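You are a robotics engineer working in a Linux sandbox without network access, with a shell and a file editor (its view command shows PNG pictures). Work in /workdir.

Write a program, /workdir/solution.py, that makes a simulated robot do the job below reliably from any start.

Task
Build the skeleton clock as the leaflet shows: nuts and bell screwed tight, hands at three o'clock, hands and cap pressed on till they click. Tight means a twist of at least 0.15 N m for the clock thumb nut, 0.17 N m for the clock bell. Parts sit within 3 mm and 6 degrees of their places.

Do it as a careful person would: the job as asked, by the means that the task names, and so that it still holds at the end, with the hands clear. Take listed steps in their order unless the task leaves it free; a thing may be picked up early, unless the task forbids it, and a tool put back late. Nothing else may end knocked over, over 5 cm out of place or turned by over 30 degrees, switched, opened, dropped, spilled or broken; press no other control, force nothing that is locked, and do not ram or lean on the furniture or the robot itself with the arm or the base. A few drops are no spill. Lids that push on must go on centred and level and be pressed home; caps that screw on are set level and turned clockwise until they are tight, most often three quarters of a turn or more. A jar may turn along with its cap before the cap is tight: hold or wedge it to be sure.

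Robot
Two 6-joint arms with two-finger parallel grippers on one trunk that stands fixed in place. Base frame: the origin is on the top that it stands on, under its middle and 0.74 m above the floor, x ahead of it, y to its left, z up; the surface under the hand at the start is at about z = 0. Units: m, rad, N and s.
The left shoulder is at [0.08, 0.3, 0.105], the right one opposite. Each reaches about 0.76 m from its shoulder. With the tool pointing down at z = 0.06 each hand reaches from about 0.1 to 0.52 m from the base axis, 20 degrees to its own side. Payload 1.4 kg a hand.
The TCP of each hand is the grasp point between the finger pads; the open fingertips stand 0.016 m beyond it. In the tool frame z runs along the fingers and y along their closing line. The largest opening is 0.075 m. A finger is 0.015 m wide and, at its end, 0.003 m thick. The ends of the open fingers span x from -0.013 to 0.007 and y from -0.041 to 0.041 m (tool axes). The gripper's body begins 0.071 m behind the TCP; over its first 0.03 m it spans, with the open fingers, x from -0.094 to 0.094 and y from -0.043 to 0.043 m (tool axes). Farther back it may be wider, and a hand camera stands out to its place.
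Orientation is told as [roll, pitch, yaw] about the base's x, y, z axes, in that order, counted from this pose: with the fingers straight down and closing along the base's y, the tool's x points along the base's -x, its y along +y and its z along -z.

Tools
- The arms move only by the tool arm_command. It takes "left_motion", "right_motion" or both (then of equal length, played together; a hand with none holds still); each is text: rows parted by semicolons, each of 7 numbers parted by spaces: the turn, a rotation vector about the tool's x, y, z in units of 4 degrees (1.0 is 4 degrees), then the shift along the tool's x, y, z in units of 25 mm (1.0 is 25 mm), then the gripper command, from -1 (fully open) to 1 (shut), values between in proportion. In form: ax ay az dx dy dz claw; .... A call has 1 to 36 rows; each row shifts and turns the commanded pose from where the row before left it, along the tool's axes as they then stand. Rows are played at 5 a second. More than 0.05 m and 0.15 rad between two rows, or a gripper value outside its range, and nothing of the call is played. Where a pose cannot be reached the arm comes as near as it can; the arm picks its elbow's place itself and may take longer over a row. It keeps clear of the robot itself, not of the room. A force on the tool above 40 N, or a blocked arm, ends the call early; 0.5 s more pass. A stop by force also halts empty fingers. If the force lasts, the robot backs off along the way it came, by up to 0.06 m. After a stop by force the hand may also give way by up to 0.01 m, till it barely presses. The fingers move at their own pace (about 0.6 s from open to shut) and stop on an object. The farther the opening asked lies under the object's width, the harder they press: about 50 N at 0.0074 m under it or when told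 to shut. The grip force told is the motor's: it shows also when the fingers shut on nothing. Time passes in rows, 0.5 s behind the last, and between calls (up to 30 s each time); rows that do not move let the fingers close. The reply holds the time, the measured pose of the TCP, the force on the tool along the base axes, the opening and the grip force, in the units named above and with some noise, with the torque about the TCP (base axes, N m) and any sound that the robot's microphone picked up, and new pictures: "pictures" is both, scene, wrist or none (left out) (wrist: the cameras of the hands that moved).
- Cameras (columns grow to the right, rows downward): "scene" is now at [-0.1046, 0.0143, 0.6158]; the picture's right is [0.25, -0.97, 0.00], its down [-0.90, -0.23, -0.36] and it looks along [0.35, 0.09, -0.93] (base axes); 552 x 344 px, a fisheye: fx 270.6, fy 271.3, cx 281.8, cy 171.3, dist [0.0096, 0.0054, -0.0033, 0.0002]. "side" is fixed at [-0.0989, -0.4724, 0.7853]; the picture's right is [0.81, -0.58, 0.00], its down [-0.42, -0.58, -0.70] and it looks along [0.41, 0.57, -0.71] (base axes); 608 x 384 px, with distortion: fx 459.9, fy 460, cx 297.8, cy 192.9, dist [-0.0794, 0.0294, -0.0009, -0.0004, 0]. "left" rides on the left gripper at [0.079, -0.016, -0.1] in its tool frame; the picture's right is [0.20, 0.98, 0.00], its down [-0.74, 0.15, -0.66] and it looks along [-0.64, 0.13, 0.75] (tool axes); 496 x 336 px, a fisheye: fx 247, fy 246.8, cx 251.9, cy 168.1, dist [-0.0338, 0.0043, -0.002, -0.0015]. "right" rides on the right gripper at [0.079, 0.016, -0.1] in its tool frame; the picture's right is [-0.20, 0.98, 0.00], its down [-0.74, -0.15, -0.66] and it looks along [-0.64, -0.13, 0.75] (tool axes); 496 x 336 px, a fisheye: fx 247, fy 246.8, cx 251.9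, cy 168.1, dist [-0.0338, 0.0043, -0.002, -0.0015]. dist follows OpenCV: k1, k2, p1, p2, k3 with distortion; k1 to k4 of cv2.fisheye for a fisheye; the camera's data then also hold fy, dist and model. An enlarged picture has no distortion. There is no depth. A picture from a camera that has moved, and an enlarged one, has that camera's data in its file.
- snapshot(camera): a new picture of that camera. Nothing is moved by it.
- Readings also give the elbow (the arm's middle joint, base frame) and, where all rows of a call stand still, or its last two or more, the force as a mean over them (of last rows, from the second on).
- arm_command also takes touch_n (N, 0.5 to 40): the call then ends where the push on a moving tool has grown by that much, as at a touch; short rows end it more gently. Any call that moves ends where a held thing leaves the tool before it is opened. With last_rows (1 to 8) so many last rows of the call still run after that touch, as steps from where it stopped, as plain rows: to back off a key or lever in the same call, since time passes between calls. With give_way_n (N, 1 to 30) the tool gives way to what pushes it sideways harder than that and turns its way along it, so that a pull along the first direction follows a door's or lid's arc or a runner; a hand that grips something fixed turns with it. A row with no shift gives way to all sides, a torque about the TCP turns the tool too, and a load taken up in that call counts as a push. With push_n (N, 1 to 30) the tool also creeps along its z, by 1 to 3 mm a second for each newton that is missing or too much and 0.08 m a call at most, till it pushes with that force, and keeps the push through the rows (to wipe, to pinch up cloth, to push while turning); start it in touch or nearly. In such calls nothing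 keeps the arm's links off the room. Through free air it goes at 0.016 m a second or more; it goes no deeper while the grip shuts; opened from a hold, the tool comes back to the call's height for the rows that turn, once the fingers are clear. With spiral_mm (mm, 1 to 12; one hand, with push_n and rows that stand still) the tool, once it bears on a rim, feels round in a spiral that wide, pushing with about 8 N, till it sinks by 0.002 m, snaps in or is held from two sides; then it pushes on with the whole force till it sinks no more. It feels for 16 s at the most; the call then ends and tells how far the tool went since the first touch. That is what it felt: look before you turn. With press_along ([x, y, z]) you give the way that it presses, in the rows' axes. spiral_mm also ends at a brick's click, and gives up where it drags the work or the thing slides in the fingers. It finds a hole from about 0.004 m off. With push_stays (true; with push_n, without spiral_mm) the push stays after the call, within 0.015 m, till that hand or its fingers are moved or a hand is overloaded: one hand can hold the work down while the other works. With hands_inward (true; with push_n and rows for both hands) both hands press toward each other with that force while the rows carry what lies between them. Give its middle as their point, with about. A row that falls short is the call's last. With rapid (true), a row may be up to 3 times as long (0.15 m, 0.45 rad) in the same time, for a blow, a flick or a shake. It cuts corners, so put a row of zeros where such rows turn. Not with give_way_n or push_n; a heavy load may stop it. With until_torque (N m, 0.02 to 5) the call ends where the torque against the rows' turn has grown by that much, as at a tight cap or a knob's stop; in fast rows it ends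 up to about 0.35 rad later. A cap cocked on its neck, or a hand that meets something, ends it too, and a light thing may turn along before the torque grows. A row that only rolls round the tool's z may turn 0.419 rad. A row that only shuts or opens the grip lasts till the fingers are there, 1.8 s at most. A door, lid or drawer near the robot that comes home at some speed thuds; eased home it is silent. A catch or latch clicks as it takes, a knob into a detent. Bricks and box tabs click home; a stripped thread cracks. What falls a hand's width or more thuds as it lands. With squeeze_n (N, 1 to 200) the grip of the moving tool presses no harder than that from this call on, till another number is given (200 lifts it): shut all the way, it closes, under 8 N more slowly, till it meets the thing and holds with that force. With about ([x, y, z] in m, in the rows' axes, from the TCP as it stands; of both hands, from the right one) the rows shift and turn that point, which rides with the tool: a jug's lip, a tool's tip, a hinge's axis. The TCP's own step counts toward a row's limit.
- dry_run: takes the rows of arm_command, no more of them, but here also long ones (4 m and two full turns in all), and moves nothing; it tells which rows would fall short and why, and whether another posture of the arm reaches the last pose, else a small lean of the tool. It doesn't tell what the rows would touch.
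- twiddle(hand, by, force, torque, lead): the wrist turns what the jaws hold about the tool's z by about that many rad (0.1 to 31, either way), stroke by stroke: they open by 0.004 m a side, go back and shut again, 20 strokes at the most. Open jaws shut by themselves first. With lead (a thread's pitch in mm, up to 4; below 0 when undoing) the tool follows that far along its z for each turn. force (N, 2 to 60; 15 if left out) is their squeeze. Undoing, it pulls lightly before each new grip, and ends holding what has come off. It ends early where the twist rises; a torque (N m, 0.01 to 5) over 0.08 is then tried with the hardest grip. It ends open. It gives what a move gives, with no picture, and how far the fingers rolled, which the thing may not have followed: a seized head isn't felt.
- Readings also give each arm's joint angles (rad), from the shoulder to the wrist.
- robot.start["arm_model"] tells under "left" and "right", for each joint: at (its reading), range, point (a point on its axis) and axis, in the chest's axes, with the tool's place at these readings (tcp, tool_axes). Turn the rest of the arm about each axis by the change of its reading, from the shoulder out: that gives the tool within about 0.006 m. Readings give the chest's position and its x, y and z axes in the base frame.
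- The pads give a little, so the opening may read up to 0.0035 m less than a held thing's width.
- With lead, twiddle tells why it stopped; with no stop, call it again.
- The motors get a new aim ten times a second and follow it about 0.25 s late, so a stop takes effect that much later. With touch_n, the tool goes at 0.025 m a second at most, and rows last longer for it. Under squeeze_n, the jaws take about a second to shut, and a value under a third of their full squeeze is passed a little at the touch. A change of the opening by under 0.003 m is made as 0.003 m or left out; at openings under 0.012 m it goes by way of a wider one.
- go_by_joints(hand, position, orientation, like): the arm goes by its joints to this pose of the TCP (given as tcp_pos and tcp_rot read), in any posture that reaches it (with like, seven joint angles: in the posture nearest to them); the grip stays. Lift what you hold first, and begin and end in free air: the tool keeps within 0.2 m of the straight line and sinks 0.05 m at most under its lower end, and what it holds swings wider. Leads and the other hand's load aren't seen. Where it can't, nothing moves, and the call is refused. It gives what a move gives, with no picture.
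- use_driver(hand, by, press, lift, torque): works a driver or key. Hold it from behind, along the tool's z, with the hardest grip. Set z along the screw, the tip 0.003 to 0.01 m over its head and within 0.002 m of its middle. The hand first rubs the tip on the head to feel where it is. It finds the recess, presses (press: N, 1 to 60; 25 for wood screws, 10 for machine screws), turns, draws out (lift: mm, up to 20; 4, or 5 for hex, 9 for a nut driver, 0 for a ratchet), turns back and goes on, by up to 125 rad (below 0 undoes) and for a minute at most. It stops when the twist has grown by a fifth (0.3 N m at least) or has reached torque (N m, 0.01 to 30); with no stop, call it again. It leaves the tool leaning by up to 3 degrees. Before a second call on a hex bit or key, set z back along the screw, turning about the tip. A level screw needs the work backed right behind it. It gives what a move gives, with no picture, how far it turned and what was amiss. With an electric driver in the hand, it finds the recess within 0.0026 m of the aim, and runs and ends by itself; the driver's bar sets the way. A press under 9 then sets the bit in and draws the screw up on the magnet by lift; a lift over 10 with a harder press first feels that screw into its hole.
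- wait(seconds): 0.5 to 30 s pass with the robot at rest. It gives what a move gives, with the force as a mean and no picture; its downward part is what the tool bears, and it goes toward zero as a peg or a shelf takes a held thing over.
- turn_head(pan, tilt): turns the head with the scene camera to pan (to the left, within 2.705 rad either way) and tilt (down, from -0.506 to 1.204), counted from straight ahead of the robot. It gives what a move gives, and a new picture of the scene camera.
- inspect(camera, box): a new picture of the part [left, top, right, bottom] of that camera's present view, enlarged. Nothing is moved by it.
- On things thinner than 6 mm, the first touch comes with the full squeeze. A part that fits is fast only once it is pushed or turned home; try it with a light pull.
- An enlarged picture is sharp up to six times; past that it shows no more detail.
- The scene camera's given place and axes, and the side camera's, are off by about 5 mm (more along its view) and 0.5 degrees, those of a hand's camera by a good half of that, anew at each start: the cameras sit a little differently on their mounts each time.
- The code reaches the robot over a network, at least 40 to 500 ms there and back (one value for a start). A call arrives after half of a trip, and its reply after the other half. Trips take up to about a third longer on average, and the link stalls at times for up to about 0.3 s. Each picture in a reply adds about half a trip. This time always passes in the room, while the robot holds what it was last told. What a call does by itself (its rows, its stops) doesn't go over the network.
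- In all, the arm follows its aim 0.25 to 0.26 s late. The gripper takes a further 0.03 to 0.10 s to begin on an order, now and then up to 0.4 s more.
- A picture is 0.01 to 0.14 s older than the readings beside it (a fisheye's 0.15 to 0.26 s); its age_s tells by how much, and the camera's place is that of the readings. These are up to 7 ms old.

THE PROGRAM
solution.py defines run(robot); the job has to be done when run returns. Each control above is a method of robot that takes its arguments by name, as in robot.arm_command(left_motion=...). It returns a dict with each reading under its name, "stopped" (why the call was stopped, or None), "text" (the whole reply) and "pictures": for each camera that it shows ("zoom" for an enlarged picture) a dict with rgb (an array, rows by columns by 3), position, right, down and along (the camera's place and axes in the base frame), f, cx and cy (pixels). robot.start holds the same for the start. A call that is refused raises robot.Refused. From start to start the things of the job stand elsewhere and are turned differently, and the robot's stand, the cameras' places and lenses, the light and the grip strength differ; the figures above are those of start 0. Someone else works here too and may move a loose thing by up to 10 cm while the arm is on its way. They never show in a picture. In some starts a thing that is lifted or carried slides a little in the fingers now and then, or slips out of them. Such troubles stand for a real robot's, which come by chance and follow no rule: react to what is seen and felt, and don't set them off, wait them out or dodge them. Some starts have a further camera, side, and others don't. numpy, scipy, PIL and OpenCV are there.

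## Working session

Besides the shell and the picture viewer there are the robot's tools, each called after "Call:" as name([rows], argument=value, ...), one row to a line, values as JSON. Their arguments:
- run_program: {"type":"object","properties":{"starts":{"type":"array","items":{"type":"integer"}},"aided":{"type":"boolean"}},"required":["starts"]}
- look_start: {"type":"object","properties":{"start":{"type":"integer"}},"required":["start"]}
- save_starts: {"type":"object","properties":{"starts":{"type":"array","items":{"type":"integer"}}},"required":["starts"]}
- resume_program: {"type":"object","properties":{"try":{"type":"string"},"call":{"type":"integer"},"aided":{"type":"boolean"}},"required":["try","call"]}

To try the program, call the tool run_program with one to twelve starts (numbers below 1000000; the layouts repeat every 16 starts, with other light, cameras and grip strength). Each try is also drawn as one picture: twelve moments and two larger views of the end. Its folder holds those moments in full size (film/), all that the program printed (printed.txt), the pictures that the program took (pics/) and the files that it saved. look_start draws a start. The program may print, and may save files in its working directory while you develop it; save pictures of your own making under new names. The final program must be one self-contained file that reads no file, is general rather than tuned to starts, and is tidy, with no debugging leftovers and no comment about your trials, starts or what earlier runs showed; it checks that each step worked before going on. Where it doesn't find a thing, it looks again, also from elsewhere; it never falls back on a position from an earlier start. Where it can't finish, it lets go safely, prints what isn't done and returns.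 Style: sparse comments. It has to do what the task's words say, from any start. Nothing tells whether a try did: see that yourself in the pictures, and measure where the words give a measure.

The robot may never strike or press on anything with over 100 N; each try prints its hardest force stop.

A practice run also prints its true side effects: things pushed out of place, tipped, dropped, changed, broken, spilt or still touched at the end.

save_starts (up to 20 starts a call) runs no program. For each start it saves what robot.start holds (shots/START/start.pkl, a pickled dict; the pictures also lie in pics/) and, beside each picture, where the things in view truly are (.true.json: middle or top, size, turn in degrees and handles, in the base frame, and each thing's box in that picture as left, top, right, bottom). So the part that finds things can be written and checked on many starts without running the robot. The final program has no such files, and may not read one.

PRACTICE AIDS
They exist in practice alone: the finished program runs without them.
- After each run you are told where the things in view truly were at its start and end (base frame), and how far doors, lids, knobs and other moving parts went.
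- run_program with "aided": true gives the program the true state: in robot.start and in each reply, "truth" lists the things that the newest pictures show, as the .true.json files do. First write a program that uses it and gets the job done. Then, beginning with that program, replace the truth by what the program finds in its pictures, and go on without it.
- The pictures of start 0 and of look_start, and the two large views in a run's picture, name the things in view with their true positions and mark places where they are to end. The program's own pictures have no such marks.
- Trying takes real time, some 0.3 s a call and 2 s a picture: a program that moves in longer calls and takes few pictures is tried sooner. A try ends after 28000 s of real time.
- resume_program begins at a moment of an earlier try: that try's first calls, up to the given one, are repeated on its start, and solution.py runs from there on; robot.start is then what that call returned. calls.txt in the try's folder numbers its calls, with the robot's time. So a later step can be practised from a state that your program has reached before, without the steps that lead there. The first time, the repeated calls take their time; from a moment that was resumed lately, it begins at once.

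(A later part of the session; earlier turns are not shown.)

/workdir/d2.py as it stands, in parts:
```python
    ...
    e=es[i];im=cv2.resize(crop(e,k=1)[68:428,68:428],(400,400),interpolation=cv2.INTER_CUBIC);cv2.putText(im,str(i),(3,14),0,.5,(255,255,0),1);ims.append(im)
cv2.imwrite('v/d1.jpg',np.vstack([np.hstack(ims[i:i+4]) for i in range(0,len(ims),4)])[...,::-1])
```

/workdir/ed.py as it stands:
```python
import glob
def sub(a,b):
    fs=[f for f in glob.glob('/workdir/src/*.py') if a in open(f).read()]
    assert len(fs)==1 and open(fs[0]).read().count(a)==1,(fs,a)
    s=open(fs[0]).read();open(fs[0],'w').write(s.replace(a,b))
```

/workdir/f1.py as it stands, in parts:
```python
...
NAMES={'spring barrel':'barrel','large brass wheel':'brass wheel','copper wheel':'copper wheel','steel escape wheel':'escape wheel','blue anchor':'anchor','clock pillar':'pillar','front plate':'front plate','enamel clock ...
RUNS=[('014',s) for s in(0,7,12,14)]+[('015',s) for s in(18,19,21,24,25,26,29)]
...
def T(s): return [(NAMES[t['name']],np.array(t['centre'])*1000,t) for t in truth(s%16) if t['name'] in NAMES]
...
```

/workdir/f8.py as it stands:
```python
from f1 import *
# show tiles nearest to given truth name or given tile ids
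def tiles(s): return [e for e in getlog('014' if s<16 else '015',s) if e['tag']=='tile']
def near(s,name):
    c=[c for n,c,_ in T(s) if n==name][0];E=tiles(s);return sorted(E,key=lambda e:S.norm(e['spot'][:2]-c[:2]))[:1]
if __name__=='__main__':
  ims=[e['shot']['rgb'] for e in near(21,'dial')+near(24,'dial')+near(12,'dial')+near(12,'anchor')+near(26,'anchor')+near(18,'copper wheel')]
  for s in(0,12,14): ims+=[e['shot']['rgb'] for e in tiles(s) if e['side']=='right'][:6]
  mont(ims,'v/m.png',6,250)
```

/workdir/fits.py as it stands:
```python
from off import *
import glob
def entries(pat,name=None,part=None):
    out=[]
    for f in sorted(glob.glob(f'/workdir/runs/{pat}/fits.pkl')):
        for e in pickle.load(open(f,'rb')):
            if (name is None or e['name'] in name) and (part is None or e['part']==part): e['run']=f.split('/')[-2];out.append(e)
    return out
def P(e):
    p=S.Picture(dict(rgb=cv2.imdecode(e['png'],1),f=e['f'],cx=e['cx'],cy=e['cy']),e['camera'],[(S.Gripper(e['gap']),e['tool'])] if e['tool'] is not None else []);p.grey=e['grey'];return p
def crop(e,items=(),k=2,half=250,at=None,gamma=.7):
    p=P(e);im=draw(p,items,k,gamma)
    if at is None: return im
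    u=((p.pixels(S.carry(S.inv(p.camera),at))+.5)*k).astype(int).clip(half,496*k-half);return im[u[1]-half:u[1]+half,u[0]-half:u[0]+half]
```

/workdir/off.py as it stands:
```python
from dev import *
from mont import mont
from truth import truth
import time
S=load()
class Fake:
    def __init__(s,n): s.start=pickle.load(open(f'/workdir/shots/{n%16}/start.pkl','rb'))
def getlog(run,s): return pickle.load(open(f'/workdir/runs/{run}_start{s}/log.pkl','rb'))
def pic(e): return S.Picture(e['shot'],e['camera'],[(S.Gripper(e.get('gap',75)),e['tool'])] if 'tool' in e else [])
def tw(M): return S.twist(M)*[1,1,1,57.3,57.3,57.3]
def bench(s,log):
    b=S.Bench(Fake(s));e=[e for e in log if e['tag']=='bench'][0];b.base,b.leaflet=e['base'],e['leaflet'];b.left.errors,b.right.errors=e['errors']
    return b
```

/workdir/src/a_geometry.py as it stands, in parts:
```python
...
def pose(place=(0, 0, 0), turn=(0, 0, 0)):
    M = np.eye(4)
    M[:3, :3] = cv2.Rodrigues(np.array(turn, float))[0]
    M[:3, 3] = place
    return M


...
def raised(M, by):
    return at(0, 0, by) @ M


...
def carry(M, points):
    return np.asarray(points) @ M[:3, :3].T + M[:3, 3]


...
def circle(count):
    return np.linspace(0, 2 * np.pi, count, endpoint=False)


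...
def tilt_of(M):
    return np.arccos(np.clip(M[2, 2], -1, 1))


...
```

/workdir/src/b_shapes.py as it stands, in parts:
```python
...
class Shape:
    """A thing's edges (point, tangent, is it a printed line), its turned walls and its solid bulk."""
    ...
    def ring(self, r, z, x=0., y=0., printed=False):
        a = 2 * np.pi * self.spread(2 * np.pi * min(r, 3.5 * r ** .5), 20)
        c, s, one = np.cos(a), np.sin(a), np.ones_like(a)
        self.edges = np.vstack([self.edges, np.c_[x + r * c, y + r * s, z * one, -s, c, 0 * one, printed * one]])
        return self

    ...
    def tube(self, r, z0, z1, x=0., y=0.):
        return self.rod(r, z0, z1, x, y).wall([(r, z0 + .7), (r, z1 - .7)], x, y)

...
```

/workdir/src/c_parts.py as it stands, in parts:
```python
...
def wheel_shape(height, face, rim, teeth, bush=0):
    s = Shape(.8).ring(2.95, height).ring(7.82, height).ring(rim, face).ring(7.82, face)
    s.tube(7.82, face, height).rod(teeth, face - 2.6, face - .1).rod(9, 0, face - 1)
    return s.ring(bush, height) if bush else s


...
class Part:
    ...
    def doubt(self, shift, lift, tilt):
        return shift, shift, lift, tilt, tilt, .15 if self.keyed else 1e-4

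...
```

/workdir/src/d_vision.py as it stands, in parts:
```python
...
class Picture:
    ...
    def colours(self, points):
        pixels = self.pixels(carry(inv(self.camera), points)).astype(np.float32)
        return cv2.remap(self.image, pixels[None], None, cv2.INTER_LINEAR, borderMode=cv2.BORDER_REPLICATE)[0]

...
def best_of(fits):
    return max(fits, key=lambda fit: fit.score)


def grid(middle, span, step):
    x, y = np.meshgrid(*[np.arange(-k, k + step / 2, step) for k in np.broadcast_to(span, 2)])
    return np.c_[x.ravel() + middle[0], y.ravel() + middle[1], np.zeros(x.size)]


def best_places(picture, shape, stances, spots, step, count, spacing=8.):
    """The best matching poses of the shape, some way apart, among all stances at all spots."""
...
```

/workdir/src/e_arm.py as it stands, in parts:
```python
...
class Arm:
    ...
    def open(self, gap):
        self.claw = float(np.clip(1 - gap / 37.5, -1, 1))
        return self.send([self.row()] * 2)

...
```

View /workdir/v/d1.jpg

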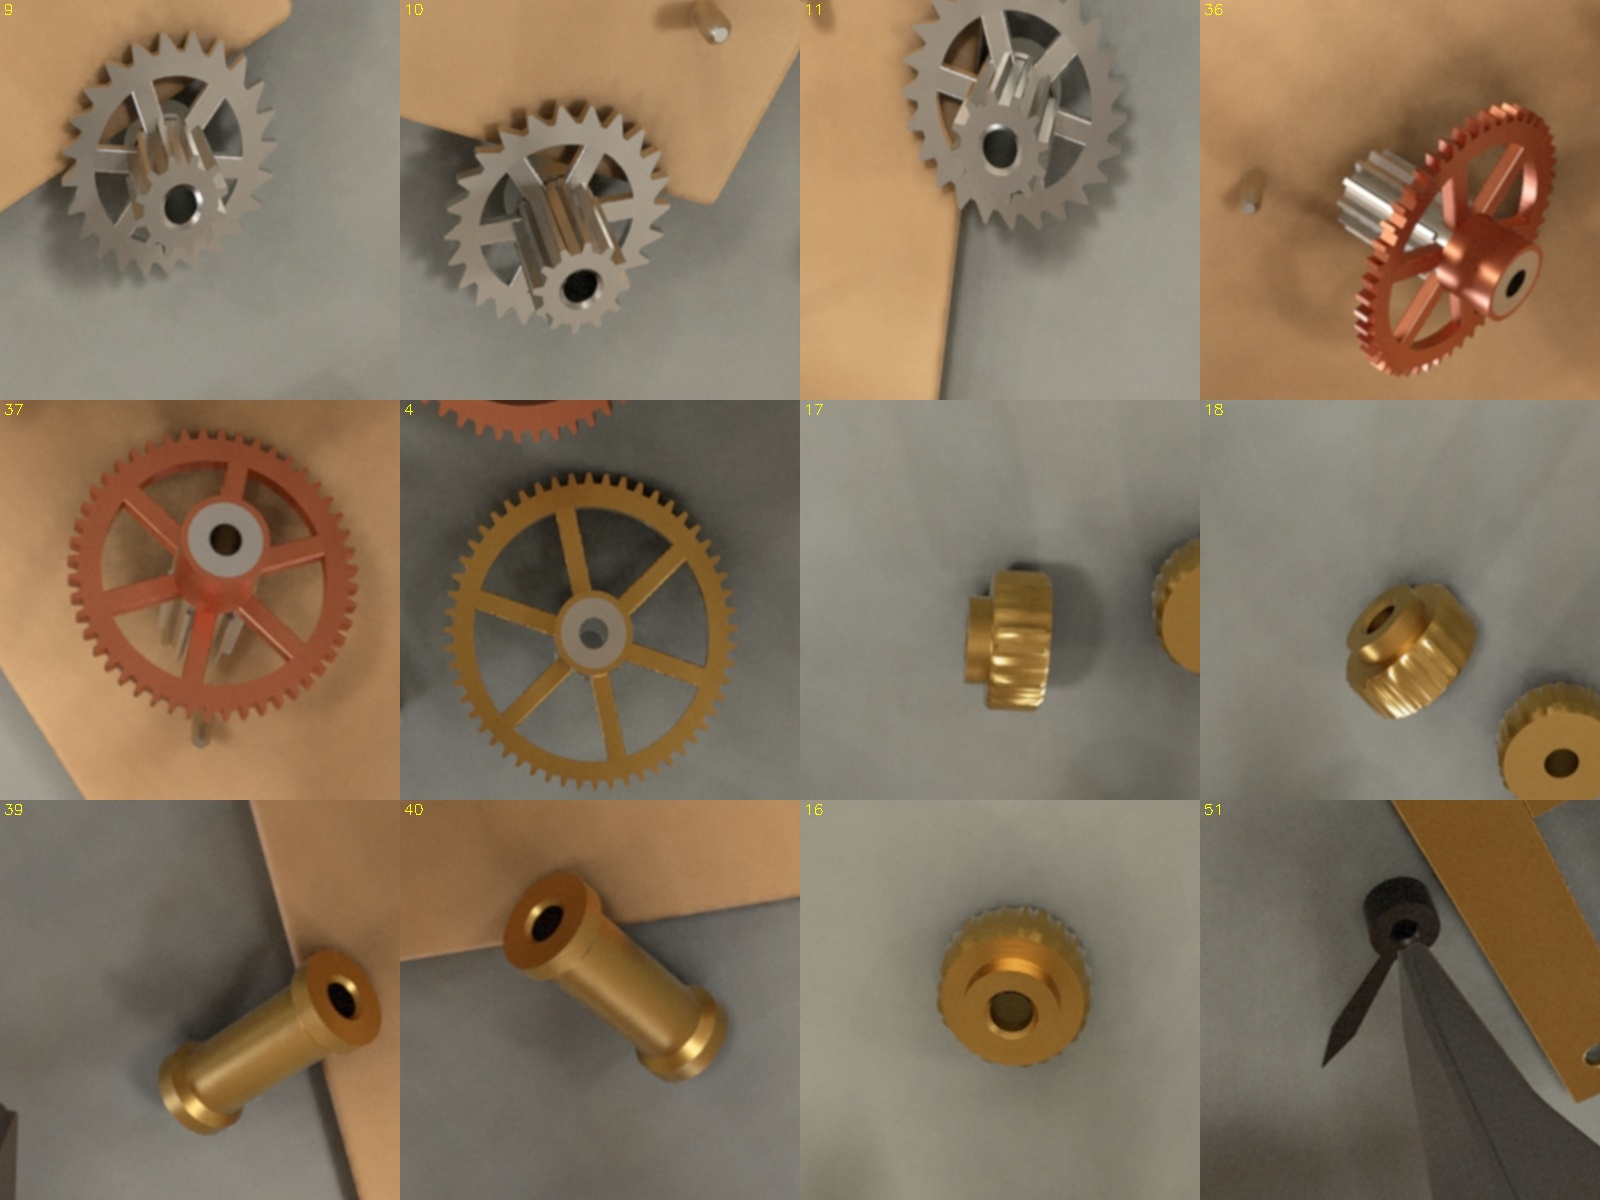

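```bash
cd /workdir
cat > d3.py <<'E'
from fits import *
import collections
es=entries('0[1-3]*')
c=collections.defaultdict(list)
for e in es:
    if 'score' in e: c[e['name'],e['part']].append(e['score'])
for k in sorted(c,key=str): print(k,len(c[k]),np.percentile(c[k],[0,10,50,90]).round(2))
print(sorted({e['run'] for e in es}))
E
python d3.py; ls runs/014_* runs/015_* -d; cat f12.py | head -40; cat truth.py
```

```text
('base', None) 619 [0.32 0.6  0.67 0.83]
('hold', 'anchor') 28 [0.61 0.72 0.78 0.86]
('hold', 'barrel') 54 [0.79 0.84 0.88 0.91]
('hold', 'bell') 8 [0.59 0.63 0.73 0.74]
('hold', 'brass wheel') 63 [0.67 0.73 0.82 0.89]
('hold', 'cap') 156 [0.66 0.75 0.87 0.92]
('hold', 'copper wheel') 47 [0.72 0.79 0.87 0.91]
('hold', 'dial') 34 [0.7  0.7  0.73 0.77]
('hold', 'escape wheel') 42 [0.72 0.74 0.83 0.88]
('hold', 'front plate') 9 [0.78 0.78 0.79 0.8 ]
('hold', 'hour hand') 74 [0.58 0.64 0.83 0.87]
('hold', 'minute hand') 10 [0.76 0.77 0.81 0.83]
('hold', 'pillar') 94 [0.56 0.73 0.82 0.91]
('hold', 'thumb nut') 33 [0.84 0.86 0.92 0.95]
('locate', 'anchor') 18 [0.11 0.29 0.68 0.76]
('locate', 'barrel') 60 [0.78 0.8  0.84 0.87]
('locate', 'bell') 13 [0.19 0.63 0.71 0.78]
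('locate', 'brass wheel') 33 [0.09 0.48 0.85 0.89]
('locate', 'cap') 65 [0.28 0.44 0.86 0.89]
('locate', 'copper wheel') 44 [0.3  0.4  0.77 0.84]
('locate', 'dial') 11 [0.75 0.75 0.82 0.86]
('locate', 'escape wheel') 32 [0.03 0.66 0.81 0.87]
('locate', 'front plate') 3 [0.75 0.77 0.84 0.86]
('locate', 'hour hand') 103 [0.63 0.68 0.73 0.75]
('locate', 'minute hand') 9 [0.75 0.76 0.79 0.82]
('locate', 'pillar') 48 [0.15 0.18 0.79 0.9 ]
('locate', 'thumb nut') 44 [0.79 0.87 0.91 0.95]
('seated', 'anchor') 4 [0.78 0.78 0.8  0.82]
('seated', 'barrel') 9 [0.77 0.81 0.86 0.88]
('seated', 'brass wheel') 8 [0.34 0.64 0.82 0.83]
('seated', 'cap') 62 [0.21 0.23 0.27 0.89]
('seated', 'copper wheel') 7 [0.83 0.84 0.86 0.88]
('seated', 'dial') 1 [0.88 0.88 0.88 0.88]
('seated', 'escape wheel') 55 [0.1  0.11 0.16 0.22]
('seated', 'front plate') 1 [0.86 0.86 0.86 0.86]
('seated', 'hour hand') 1 [0.78 0.78 0.78 0.78]
('seated', 'minute hand') 2 [0.74 0.75 0.76 0.76]
('seated', 'pillar') 13 [0.74 0.74 0.81 0.9 ]
('seated', 'thumb nut') 4 [0.82 0.83 0.84 0.87]
['018_start0', '018_start5', '020_start0', '020_start10', '020_start3', '020_start5', '021_start5', '024_start5', '026_start5', '028_start5', '029_start5', '030_start5', '031_start5', '032_start5', '034_start5', '035_start5', '037_start5', '038_start32', '038_start34', '038_start35', '038_start42', '039_start33', '039_start36', '039_start38', '039_start43']
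runs/014_start0
runs/014_start12
runs/014_start14
runs/014_start7
runs/015_start18
runs/015_start19
runs/015_start21
runs/015_start24
runs/015_start25
runs/015_start26
runs/015_start29
from f1 import *
for run,s in RUNS:
    if s==18: continue
    log=getlog(run,s);n,c,t=[x for x in T(s) if x[0]=='dial'][0];row=[]
    for e in log:
        if e['tag']=='tile' and S.norm(e['spot'][:2]-c[:2])<100:
            for th in S.sightings(pic(e),S.DIAL,e['spot'],90,S.DIAL.stances()):
                if S.norm(th.middle[:2]-c[:2])<30: row.append('%.2f:%.0f'%(th.score,np.degrees(S.wrap(S.yaw_of(th.place)-np.radians(t['yaw']+90)))))
    print(s,row)
import json,glob,pickle
def truth(s):
    T={}
    for f in glob.glob(f'/workdir/shots/{s}/pics/*.true.json'):
        for t in json.load(open(f))['things']:
            T[(t['name'],tuple(t['centre']))]=t
    return list(T.values())
```

```bash
cd /workdir && cat f1.py; cat f11.py | head -50; python - <<'E'
from f1 import *
log=getlog(*RUNS[0]);print(RUNS,[ (e['tag'],list(e)) for e in log][:3],len(log))
print(T(3))
E
```

```text
from off import *
NAMES={'spring barrel':'barrel','large brass wheel':'brass wheel','copper wheel':'copper wheel','steel escape wheel':'escape wheel','blue anchor':'anchor','clock pillar':'pillar','front plate':'front plate','enamel clock face':'dial','clock thumb nut':'thumb nut','short hour hand':'hour hand'}
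RUNS=[('014',s) for s in(0,7,12,14)]+[('015',s) for s in(18,19,21,24,25,26,29)]
PARTS=[S.BARREL,S.BRASS,S.COPPER,S.ESCAPE,S.ANCHOR,S.PILLAR,S.NUT,S.BELL,S.DIAL,S.HOUR,S.MINUTE,S.CAP]
def T(s): return [(NAMES[t['name']],np.array(t['centre'])*1000,t) for t in truth(s%16) if t['name'] in NAMES]
if __name__=='__main__':
  out=[]
  for run,s in RUNS[:6]:
    log=getlog(run,s);tr=T(s);t0=time.time()
    for i,e in enumerate(log):
        if e['tag']!='tile': continue
        p=pic(e);spots=S.grid(e['spot'],80,2.5);spots=spots[S.norm(spots[:,:2]-e['spot'][:2],axis=1)<80]
        for part in PARTS:
            n={'anchor':12,'hour hand':16,'minute hand':24}.get(part.name,1)
            for sc,M in S.best_places(p,part.shape,[S.at(0,0,4,a) for a in np.arange(n)*2*np.pi/n],spots,2.5,2,20):
                if sc<.12: continue
                f=S.Fit(part.shape,M,[p],(4,4,6,.03,.03,.15 if part.keyed else 1e-4),2)
                d=min([S.norm(c[:2]-f.pose[:2,3]) for nme,c,_ in tr if nme==part.name],default=999)
                out.append((run,s,i,part.name,sc,f.score,f.count,d,f.pose))
    print(s,time.time()-t0)
  pickle.dump(out,open('f1.pkl','wb'))
  for part in PARTS:
    o=[x for x in out if x[3]==part.name]
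    print(part.name);print('  true',' '.join('%.2f/%.2f'%x[4:6] for x in sorted(o,key=lambda x:-x[5]) if x[7]<25)[:330]);print('  false',' '.join('%.2f/%.2f'%x[4:6] for x in sorted(o,key=lambda x:-x[5]) if x[7]>=25)[:160])
from f8 import *
ims=[]
def test(s,part,c,st):
    E=tiles(s);E=sorted(E,key=lambda e:S.norm(e['spot'][:2]-c[:2]))[:2]
    for e in E:
        p=pic(e);p.grey=np.median([pic(x).grey for x in tiles(s) if x['side']==e['side']],0);spots=S.grid(c,25,2.5)
        r=S.best_places(p,part.rough,st,spots,2.5,14,14)
        if not r: continue
        f,sc,M=max([(S.Fit(part.shape,M,[p],part.doubt(4,6,.15),2.5),sc,M) for sc,M in r],key=lambda x:x[0].score)
        print(s,part.name,round(sc,2),round(f.score,2),f.count,tw(f.pose),np.degrees(S.tilt_of(M)).round(),S.colour_name(np.median(p.colours(S.carry(f.pose,part.patch)),0)/p.grey),[float(round(t.score,2)) for t in S.sightings(p,part,e['spot'],90,st)])
        im=draw(p,[(part.shape,f.pose)],2);u=(p.pixels(S.carry(S.inv(p.camera),c))*2).astype(int).clip(180,992-180);ims.append(im[u[1]-180:u[1]+180,u[0]-180:u[0]+180])
def c(s,n,z=None): return [c for m,c,_ in T(s) if m==n and (z is None or c[2]<z)][0]
test(25,S.BRASS,c(25,'brass wheel'),S.BRASS.stances(True))
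test(19,S.PILLAR,c(19,'pillar',10),S.PILLAR.stances(True))
test(24,S.PILLAR,c(24,'pillar',10),S.PILLAR.stances(True))
test(26,S.ANCHOR,c(26,'anchor'),S.ANCHOR.stances(True))
for s,part,cut in((0,S.CAP,.8),(12,S.NUT,.8)):
    st=part.stances(True)
    for e in tiles(s):
        if e['side']!='right': continue
        p=pic(e);p.grey=np.median([pic(x).grey for x in tiles(s)[-14:]],0)
        for t in S.sightings(p,part,e['spot'],90,st):
            if t.score>cut and S.tilt_of(t.place)>.3:
                print(s,round(t.score,2),tw(t.place));im=draw(p,[(part.shape,t.place)],2);u=(p.pixels(S.carry(S.inv(p.camera),t.middle))*2).astype(int).clip(180,992-180);ims.append(im[u[1]-180:u[1]+180,u[0]-180:u[0]+180]);break
ims=ims[:18]
mont(ims,'v/m.png',6,250)
[('014', 0), ('014', 7), ('014', 12), ('014', 14), ('015', 18), ('015', 19), ('015', 21), ('015', 24), ('015', 25), ('015', 26), ('015', 29)] [('leaflet', ['tag', 'shot', 'camera', 'tool', 'guess']), ('leaflet', ['tag', 'shot', 'camera', 'tool', 'guess']), ('tile', ['tag', 'shot', 'camera', 'tool', 'spot', 'side'])] 43
[('barrel', array([363., 442.,  18.]), {'name': 'spring barrel', 'centre': [0.363, 0.442, 0.018], 'size': [0.066, 0.065, 0.016], 'yaw': 140.0, 'tilt': 0, 'foot_top_z': [0.01, 0.026], 'box': [369, 57, 433, 127]}), ('brass wheel', array([446., 336.,  27.]), {'name': 'large brass wheel', 'centre': [0.446, 0.336, 0.027], 'size': [0.06, 0.058, 0.034], 'yaw': -58.0, 'tilt': 0, 'foot_top_z': [0.01, 0.044], 'box': [257, 106, 319, 160]}), ('copper wheel', array([158., 318.,  19.]), {'name': 'copper wheel', 'centre': [0.158, 0.318, 0.019], 'size': [0.052, 0.05, 0.038], 'yaw': 79.0, 'tilt': 0, 'foot_top_z': [0.0, 0.038]}), ('escape wheel', array([178., 513.,  21.]), {'name': 'steel escape wheel', 'centre': [0.178, 0.513,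 0.021], 'size': [0.039, 0.038, 0.042], 'yaw': -100.0, 'tilt': 0, 'foot_top_z': [0.0, 0.042]}), ('anchor', array([118., 182.,  21.]), {'name': 'blue anchor', 'centre': [0.118, 0.182, 0.021], 'size': [0.05, 0.026, 0.042], 'yaw': 65.0, 'tilt': 0, 'foot_top_z': [0.0, 0.042]}), ('pillar', array([252., 340.,  32.]), {'name': 'clock pillar', 'centre': [0.252, 0.34, 0.032], 'size': [0.018, 0.018, 0.044], 'yaw': -96.0, 'tilt': 0, 'foot_top_z': [0.01, 0.054], 'box': [341, -69, 406, -20]}), ('pillar', array([439., 254.,  22.]), {'name': 'clock pillar', 'centre': [0.439, 0.254, 0.022], 'size': [0.018, 0.018, 0.044], 'yaw': -130.0, 'tilt': 0, 'foot_top_z': [0.0, 0.044], 'box': [197, 87, 225, 125]}), ('pillar', array([343., 350.,  32.]), {'name': 'clock pillar', 'centre': [0.343, 0.35, 0.032], 'size': [0.018, 0.018, 0.044], 'yaw': -69.0, 'tilt': 0, 'foot_top_z': [0.01, 0.054], 'box': [328, 32, 365, 67]}), ('pillar', array([343., 270.,   8.]), {'name': 'clock pillar', 'centre': [0.343, 0.27, 0.008], 'size': [0.018, 0.018, 0.044], 'yaw': 0.0, 'tilt': 90, 'foot_top_z': [-0.003, 0.02], 'box': [227, -2, 284, 29]}), ('front plate', array([356., -48.,  14.]), {'name': 'front plate', 'centre': [0.356, -0.048, 0.014], 'size': [0.132, 0.176, 0.003], 'yaw': -94.0, 'tilt': 0, 'foot_top_z': [0.012, 0.015], 'box': [-10, -71, 108, 100]}), ('dial', array([ 431., -261.,   10.]), {'name': 'enamel clock face', 'centre': [0.431, -0.261, 0.01], 'size': [0.096, 0.094, 0.017], 'yaw': -172.0, 'tilt': 9, 'foot_top_z': [-0.007, 0.027]}), ('thumb nut', array([220., -31.,   7.]), {'name': 'clock thumb nut', 'centre': [0.22, -0.031, 0.007], 'size': [0.024, 0.024, 0.014], 'yaw': 130.0, 'tilt': 0, 'foot_top_z': [0.0, 0.014]}), ('thumb nut', array([57., 79.,  7.]), {'name': 'clock thumb nut', 'centre': [0.057, 0.079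, 0.007], 'size': [0.024, 0.024, 0.014], 'yaw': 124.0, 'tilt': 0, 'foot_top_z': [0.0, 0.014]}), ('thumb nut', array([ 228., -196.,    7.]), {'name': 'clock thumb nut', 'centre': [0.228, -0.196, 0.007], 'size': [0.024, 0.024, 0.014], 'yaw': -115.0, 'tilt': 0, 'foot_top_z': [0.0, 0.014]}), ('thumb nut', array([ 116., -159.,    7.]), {'name': 'clock thumb nut', 'centre': [0.116, -0.159, 0.007], 'size': [0.024, 0.024, 0.014], 'yaw': -32.0, 'tilt': 0, 'foot_top_z': [0.0, 0.014]}), ('hour hand', array([212., -80.,   5.]), {'name': 'short hour hand', 'centre': [0.212, -0.08, 0.005], 'size': [0.038, 0.016, 0.01], 'yaw': 12.0, 'tilt': 0, 'foot_top_z': [0.0, 0.01]})]
```

```bash
cd /workdir && cat > d4.py <<'E'
from fits import *
from f1 import NAMES
es=[e for e in entries('039_*') if e['name']=='near']
def prof(e,part,M,rs,z,n=1440):
    p=P(e);out=[]
    for r in rs:
        a=S.circle(n);c=p.colours(S.carry(M,np.c_[r*np.cos(a),r*np.sin(a),z+0*a])).mean(1);F=abs(np.fft.rfft(c-c.mean()))/n*2
        k=15+F[15:100].argmax();out.append('%.1f:%d/%.0f'%(r,k,F[k]))
    print(part.name,' '.join(out))
def tr(e):
    ts=[t for t in e['truth'] if NAMES.get(t['name'])==e['part']]
    return min(ts,key=lambda t:np.linalg.norm(1000*np.array(t['centre'])-e['spot']))
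def stances(part,tilts):
    out=[]
    for tilt in tilts:
        for way in S.circle(int(24*np.sin(tilt)+1.5)):
            M=S.at(0,0,0,way)@S.pose(turn=(tilt,0,0))@S.at(0,0,-part.height/2);out.append(M)
    return out
def best(e,part):
    t=tr(e);c=1000*np.array(t['centre']);p=P(e)
    st=[S.raised(M,c[2]) for M in stances(part,[np.radians(t['tilt'])])]
    return S.best_of([S.Fit(part.shape,M,[p],part.doubt(4,4,.1),2) for _,M in S.best_places(p,part.rough,st,S.grid(c,9,1),1,8,4)])
if __name__=='__main__':
  for i,part,rs,z in((4,S.BRASS,np.arange(26.5,31.5,.5),20.5),(32,S.BRASS,np.arange(26.5,31.5,.5),20.5),(37,S.COPPER,np.arange(22.5,27.5,.5),25.5)):
    f=best(es[i],part);print(f.score);prof(es[i],part,f.pose,rs,z)
  for part,rs,z in((S.ESCAPE,np.arange(15,21,.5),30.5),(S.BARREL,np.arange(29,35,.5),2.6)):
    for e in sorted(entries('03[48]*',['locate'],part.name),key=lambda e:-e['score'])[:2]: prof(e,part,e['pose'],rs,z)
E
python d4.py
```

```text
0.8309662506164637
brass wheel 26.5:17/0 27.0:17/0 27.5:36/0 28.0:44/0 28.5:54/0 29.0:55/3 29.5:55/10 30.0:55/10 30.5:55/9 31.0:53/5
0.848230222605478
brass wheel 26.5:19/1 27.0:17/1 27.5:19/1 28.0:19/1 28.5:17/1 29.0:54/10 29.5:54/38 30.0:54/41 30.5:54/37 31.0:54/25
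0.7777022321050151
copper wheel 22.5:37/0 23.0:49/0 23.5:20/0 24.0:74/0 24.5:55/0 25.0:48/2 25.5:49/5 26.0:49/8 26.5:49/10 27.0:49/8
escape wheel 15.0:35/0 15.5:26/0 16.0:47/0 16.5:22/0 17.0:16/0 17.5:18/0 18.0:16/0 18.5:16/0 19.0:18/0 19.5:16/0 20.0:18/0 20.5:15/0
escape wheel 15.0:16/0 15.5:16/0 16.0:16/0 16.5:16/1 17.0:15/1 17.5:15/1 18.0:15/1 18.5:15/1 19.0:15/1 19.5:15/1 20.0:15/1 20.5:15/1
barrel 29.0:17/4 29.5:20/3 30.0:20/3 30.5:16/3 31.0:16/3 31.5:16/3 32.0:22/2 32.5:15/3 33.0:15/3 33.5:61/8 34.0:61/7 34.5:61/5
barrel 29.0:17/0 29.5:17/1 30.0:15/0 30.5:17/0 31.0:15/1 31.5:15/1 32.0:15/1 32.5:22/1 33.0:59/5 33.5:60/12 34.0:60/13 34.5:60/9
```

```bash
cd /workdir && cp -r src src_ctx6 && python - <<'E'
from ed import sub
sub('''    s = Shape().ring(2.9, 16).ring(8, 16).ring(25, 15.35).ring(26, 14.2)
''','''    s = Shape().ring(2.9, 16).ring(8, 16).ring(25, 15.35).ring(26, 14.2).ring(3.9, 0).ring(2.9, 1)
''')
sub('''def wheel_shape(height, face, rim, teeth, bush=0):
    s = Shape(.8).ring(2.95, height).ring(7.82, height).ring(rim, face).ring(7.82, face)
    s.tube(7.82, face, height).rod(teeth, face - 2.6, face - .1).rod(9, 0, face - 1)
''','''def wheel_shape(height, face, rim, teeth, bush=0):
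    s = Shape(.8).ring(2.95, height).ring(7.82, height).ring(rim, face).ring(7.82, face)
    s.ring(rim, face - 2.6).ring(3.9, 0).ring(2.95, 1)
    s.tube(7.82, face, height).rod(teeth, face - 2.6, face - .1).rod(7, 1, face - 1).rod(6.8, 0, .1)
''')
sub("s = Shape(.8).ring(2.95, 42).ring(7, 42).ring(2.95, 0).ring(7, 0).tube(7, 0, 42)","s = Shape(.8).ring(2.95, 42).ring(7, 42).ring(3.9, 0).ring(7, 0).tube(7, 0, 42)")
sub("s = Shape(.8).ring(3.45, 44).ring(9, 44).ring(9, 40).ring(3.45, 0).ring(9, 0).ring(9, 4)","s = Shape(.8).ring(3.45, 44).ring(9, 44).ring(9, 40).ring(4.4, 0).ring(9, 0).ring(9, 4)")
sub("    return Shape(.7).ring(3.4, 14).ring(11.04, 14).ring(7.5, 0).rod(7.5, 0, 4).tube(12, 4, 13).rod(11, 4, 14)",
"    s = Shape(.7).ring(3.4, 14).ring(11.04, 14).ring(4.3, 0).ring(7.5, 0).ring(7.5, 4).ring(11.7, 4)\n    return s.tube(7.5, 0, 4).tube(12, 4.1, 13).rod(11, 4, 14)")
E
cat > d5.py <<'E'
from d4 import *
ims=[]
for i in (9,10,11,15,16,17,18,19,23,24,25,38,39,40,50,51,35,36):
    e=es[i];part=[p for p in S.LOOSE if p.name==e['part']][0];f=best(e,part);t=tr(e)
    print(i,part.name,'%.2f/%d'%(f.score,f.count),np.degrees(S.tilt_of(f.pose)).round(),t['tilt'],(S.carry(f.pose,(0,0,part.height/2))-1000*np.array(t['centre'])).round(1))
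    if part is S.ESCAPE: prof(e,part,f.pose,np.arange(16,22,.5),28)
    ims.append(cv2.resize(crop(e,[(part.shape,f.pose)],2,330,S.carry(f.pose,(0,0,part.height/2))),(300,300),interpolation=cv2.INTER_AREA))
cv2.imwrite('v/d1.jpg',np.vstack([np.hstack(ims[i:i+6]) for i in range(0,len(ims),6)])[...,::-1])
E
python d5.py
```

```text
9 escape wheel 0.77/90 179.0 180 [1.2 0.1 0.2]
escape wheel 16.0:24/1 16.5:24/1 17.0:24/1 17.5:22/0 18.0:24/3 18.5:24/14 19.0:24/20 19.5:24/21 20.0:24/17 20.5:24/13 21.0:24/7 21.5:25/4
10 escape wheel 0.77/86 178.0 180 [ 1.1  0.2 -0.6]
escape wheel 16.0:17/6 16.5:17/4 17.0:29/3 17.5:16/3 18.0:24/5 18.5:24/19 19.0:24/24 19.5:24/27 20.0:24/26 20.5:24/21 21.0:24/14 21.5:24/7
11 escape wheel 0.71/86 175.0 180 [ 2.  -0.6 -0.9]
escape wheel 16.0:15/1 16.5:15/1 17.0:16/1 17.5:16/1 18.0:24/1 18.5:24/9 19.0:24/17 19.5:24/20 20.0:24/18 20.5:24/13 21.0:24/7 21.5:22/4
15 thumb nut 0.46/272 178.0 180 [ 1.1  3.3 -6.1]
16 thumb nut 0.51/272 177.0 180 [-5.1  0.8  1. ]
17 thumb nut 0.63/302 90.0 90 [ 2.5 -0.3  2. ]
18 thumb nut 0.64/289 89.0 90 [1.8 0.4 2.5]
19 thumb nut 0.82/232 91.0 90 [ 2.1 -0.7  0.9]
23 hour hand 0.52/200 179.0 180 [3.4 2.9 1.6]
24 hour hand 0.50/201 179.0 180 [4.4 1.7 1.4]
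25 hour hand 0.50/200 180.0 180 [4.4 1.2 1.6]
38 pillar 0.78/310 105.0 105 [-7.4  7.3 -0.3]
39 pillar 0.81/312 105.0 105 [-7.3  6.8 -0.2]
40 pillar 0.78/314 105.0 105 [-7.1  6.4 -0.3]Traceback (most recent call last):
  File "/workdir/d5.py", line 4, in <module>
    e=es[i];part=[p for p in S.LOOSE if p.name==e['part']][0];f=best(e,part);t=tr(e)
                                                                ~~~~^^^^^^^^
  File "/workdir/d4.py", line 20, in best
    t=tr(e);c=1000*np.array(t['centre']);p=P(e)
  File "/workdir/d4.py", line 12, in tr
    return min(ts,key=lambda t:np.linalg.norm(1000*np.array(t['centre'])-e['spot']))
ValueError: min() iterable argument is empty
```

View /workdir/v/d1.jpg

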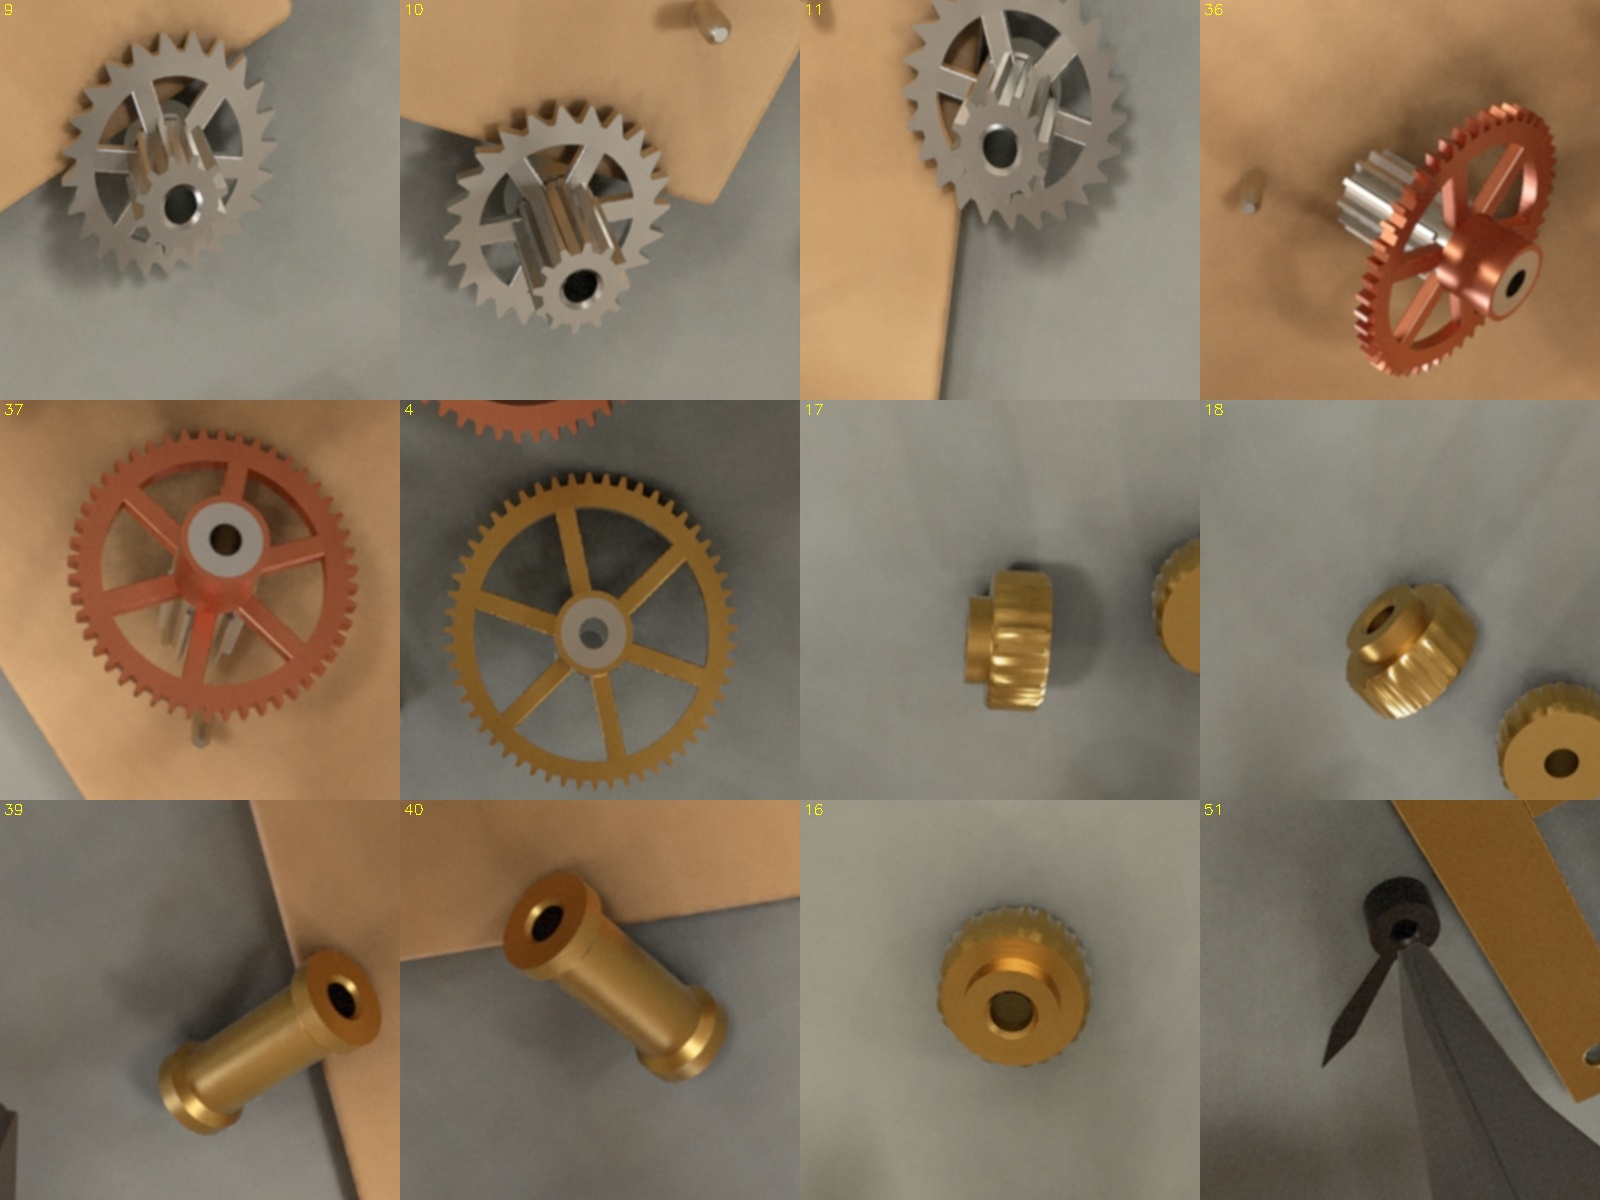

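```bash
cd /workdir && python - <<'E'
s=open('d4.py').read()
s=s.replace("NAMES.get(t['name'])==e['part']","NAMES.get(t['name'],'minute hand' if 'minute' in t['name'] else '')==e['part']")
s=s.replace("""        for way in S.circle(int(24*np.sin(tilt)+1.5)):
            M=S.at(0,0,0,way)@S.pose(turn=(tilt,0,0))@S.at(0,0,-part.height/2)""","""        for way,yaw in S.product(S.circle(int(24*np.sin(tilt)+1.5)),S.circle(part.turns)):
            M=S.at(0,0,0,way)@S.pose(turn=(tilt,0,0))@S.at(0,0,-part.height/2,yaw)""").replace("S.grid(c,9,1)","S.grid(c,22,1)")
open('d4.py','w').write(s)
s=open('d5.py').read().replace("(9,10,11,15,16,17,18,19,23,24,25,38,39,40,50,51,35,36)","(10,15,16,17,18,19,23,24,38,40,50,52)").replace("300,300","400,400").replace("i+6","i+4").replace("len(ims),6","len(ims),4").replace("2,330","2,280").replace("    if part is S.ESCAPE: prof(e,part,f.pose,np.arange(16,22,.5),28)\n","")
open('d5.py','w').write(s)
E
python d5.py
```

```text
10 escape wheel 0.77/86 178.0 180 [ 1.1  0.2 -0.6]
15 thumb nut 0.46/272 178.0 180 [ 1.1  3.3 -6.1]
16 thumb nut 0.51/272 177.0 180 [-5.1  0.8  1. ]
17 thumb nut 0.63/302 90.0 90 [ 2.5 -0.3  2. ]
18 thumb nut 0.64/289 89.0 90 [1.8 0.4 2.5]
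19 thumb nut 0.82/232 91.0 90 [ 2.1 -0.7  0.9]
23 hour hand 0.70/201 179.0 180 [3.3 2.7 2.1]
24 hour hand 0.77/198 179.0 180 [4.7 1.8 0.6]
38 pillar 0.78/310 105.0 105 [-7.4  7.3 -0.3]
40 pillar 0.78/314 105.0 105 [-7.1  6.4 -0.3]
50 minute hand 0.48/225 169.0 180 [-22.4  13.   -0.1]Traceback (most recent call last):
  File "/workdir/d5.py", line 4, in <module>
    e=es[i];part=[p for p in S.LOOSE if p.name==e['part']][0];f=best(e,part);t=tr(e)
                                                                ~~~~^^^^^^^^
  File "/workdir/d4.py", line 20, in best
    t=tr(e);c=1000*np.array(t['centre']);p=P(e)
  File "/workdir/d4.py", line 12, in tr
    return min(ts,key=lambda t:np.linalg.norm(1000*np.array(t['centre'])-e['spot']))
ValueError: min() iterable argument is empty
```

```bash
cd /workdir && sed -i 's/38,40,50,52)/38,40,9,36)/' d5.py && python d5.py >/dev/null && echo ok
```

```text
ok
```

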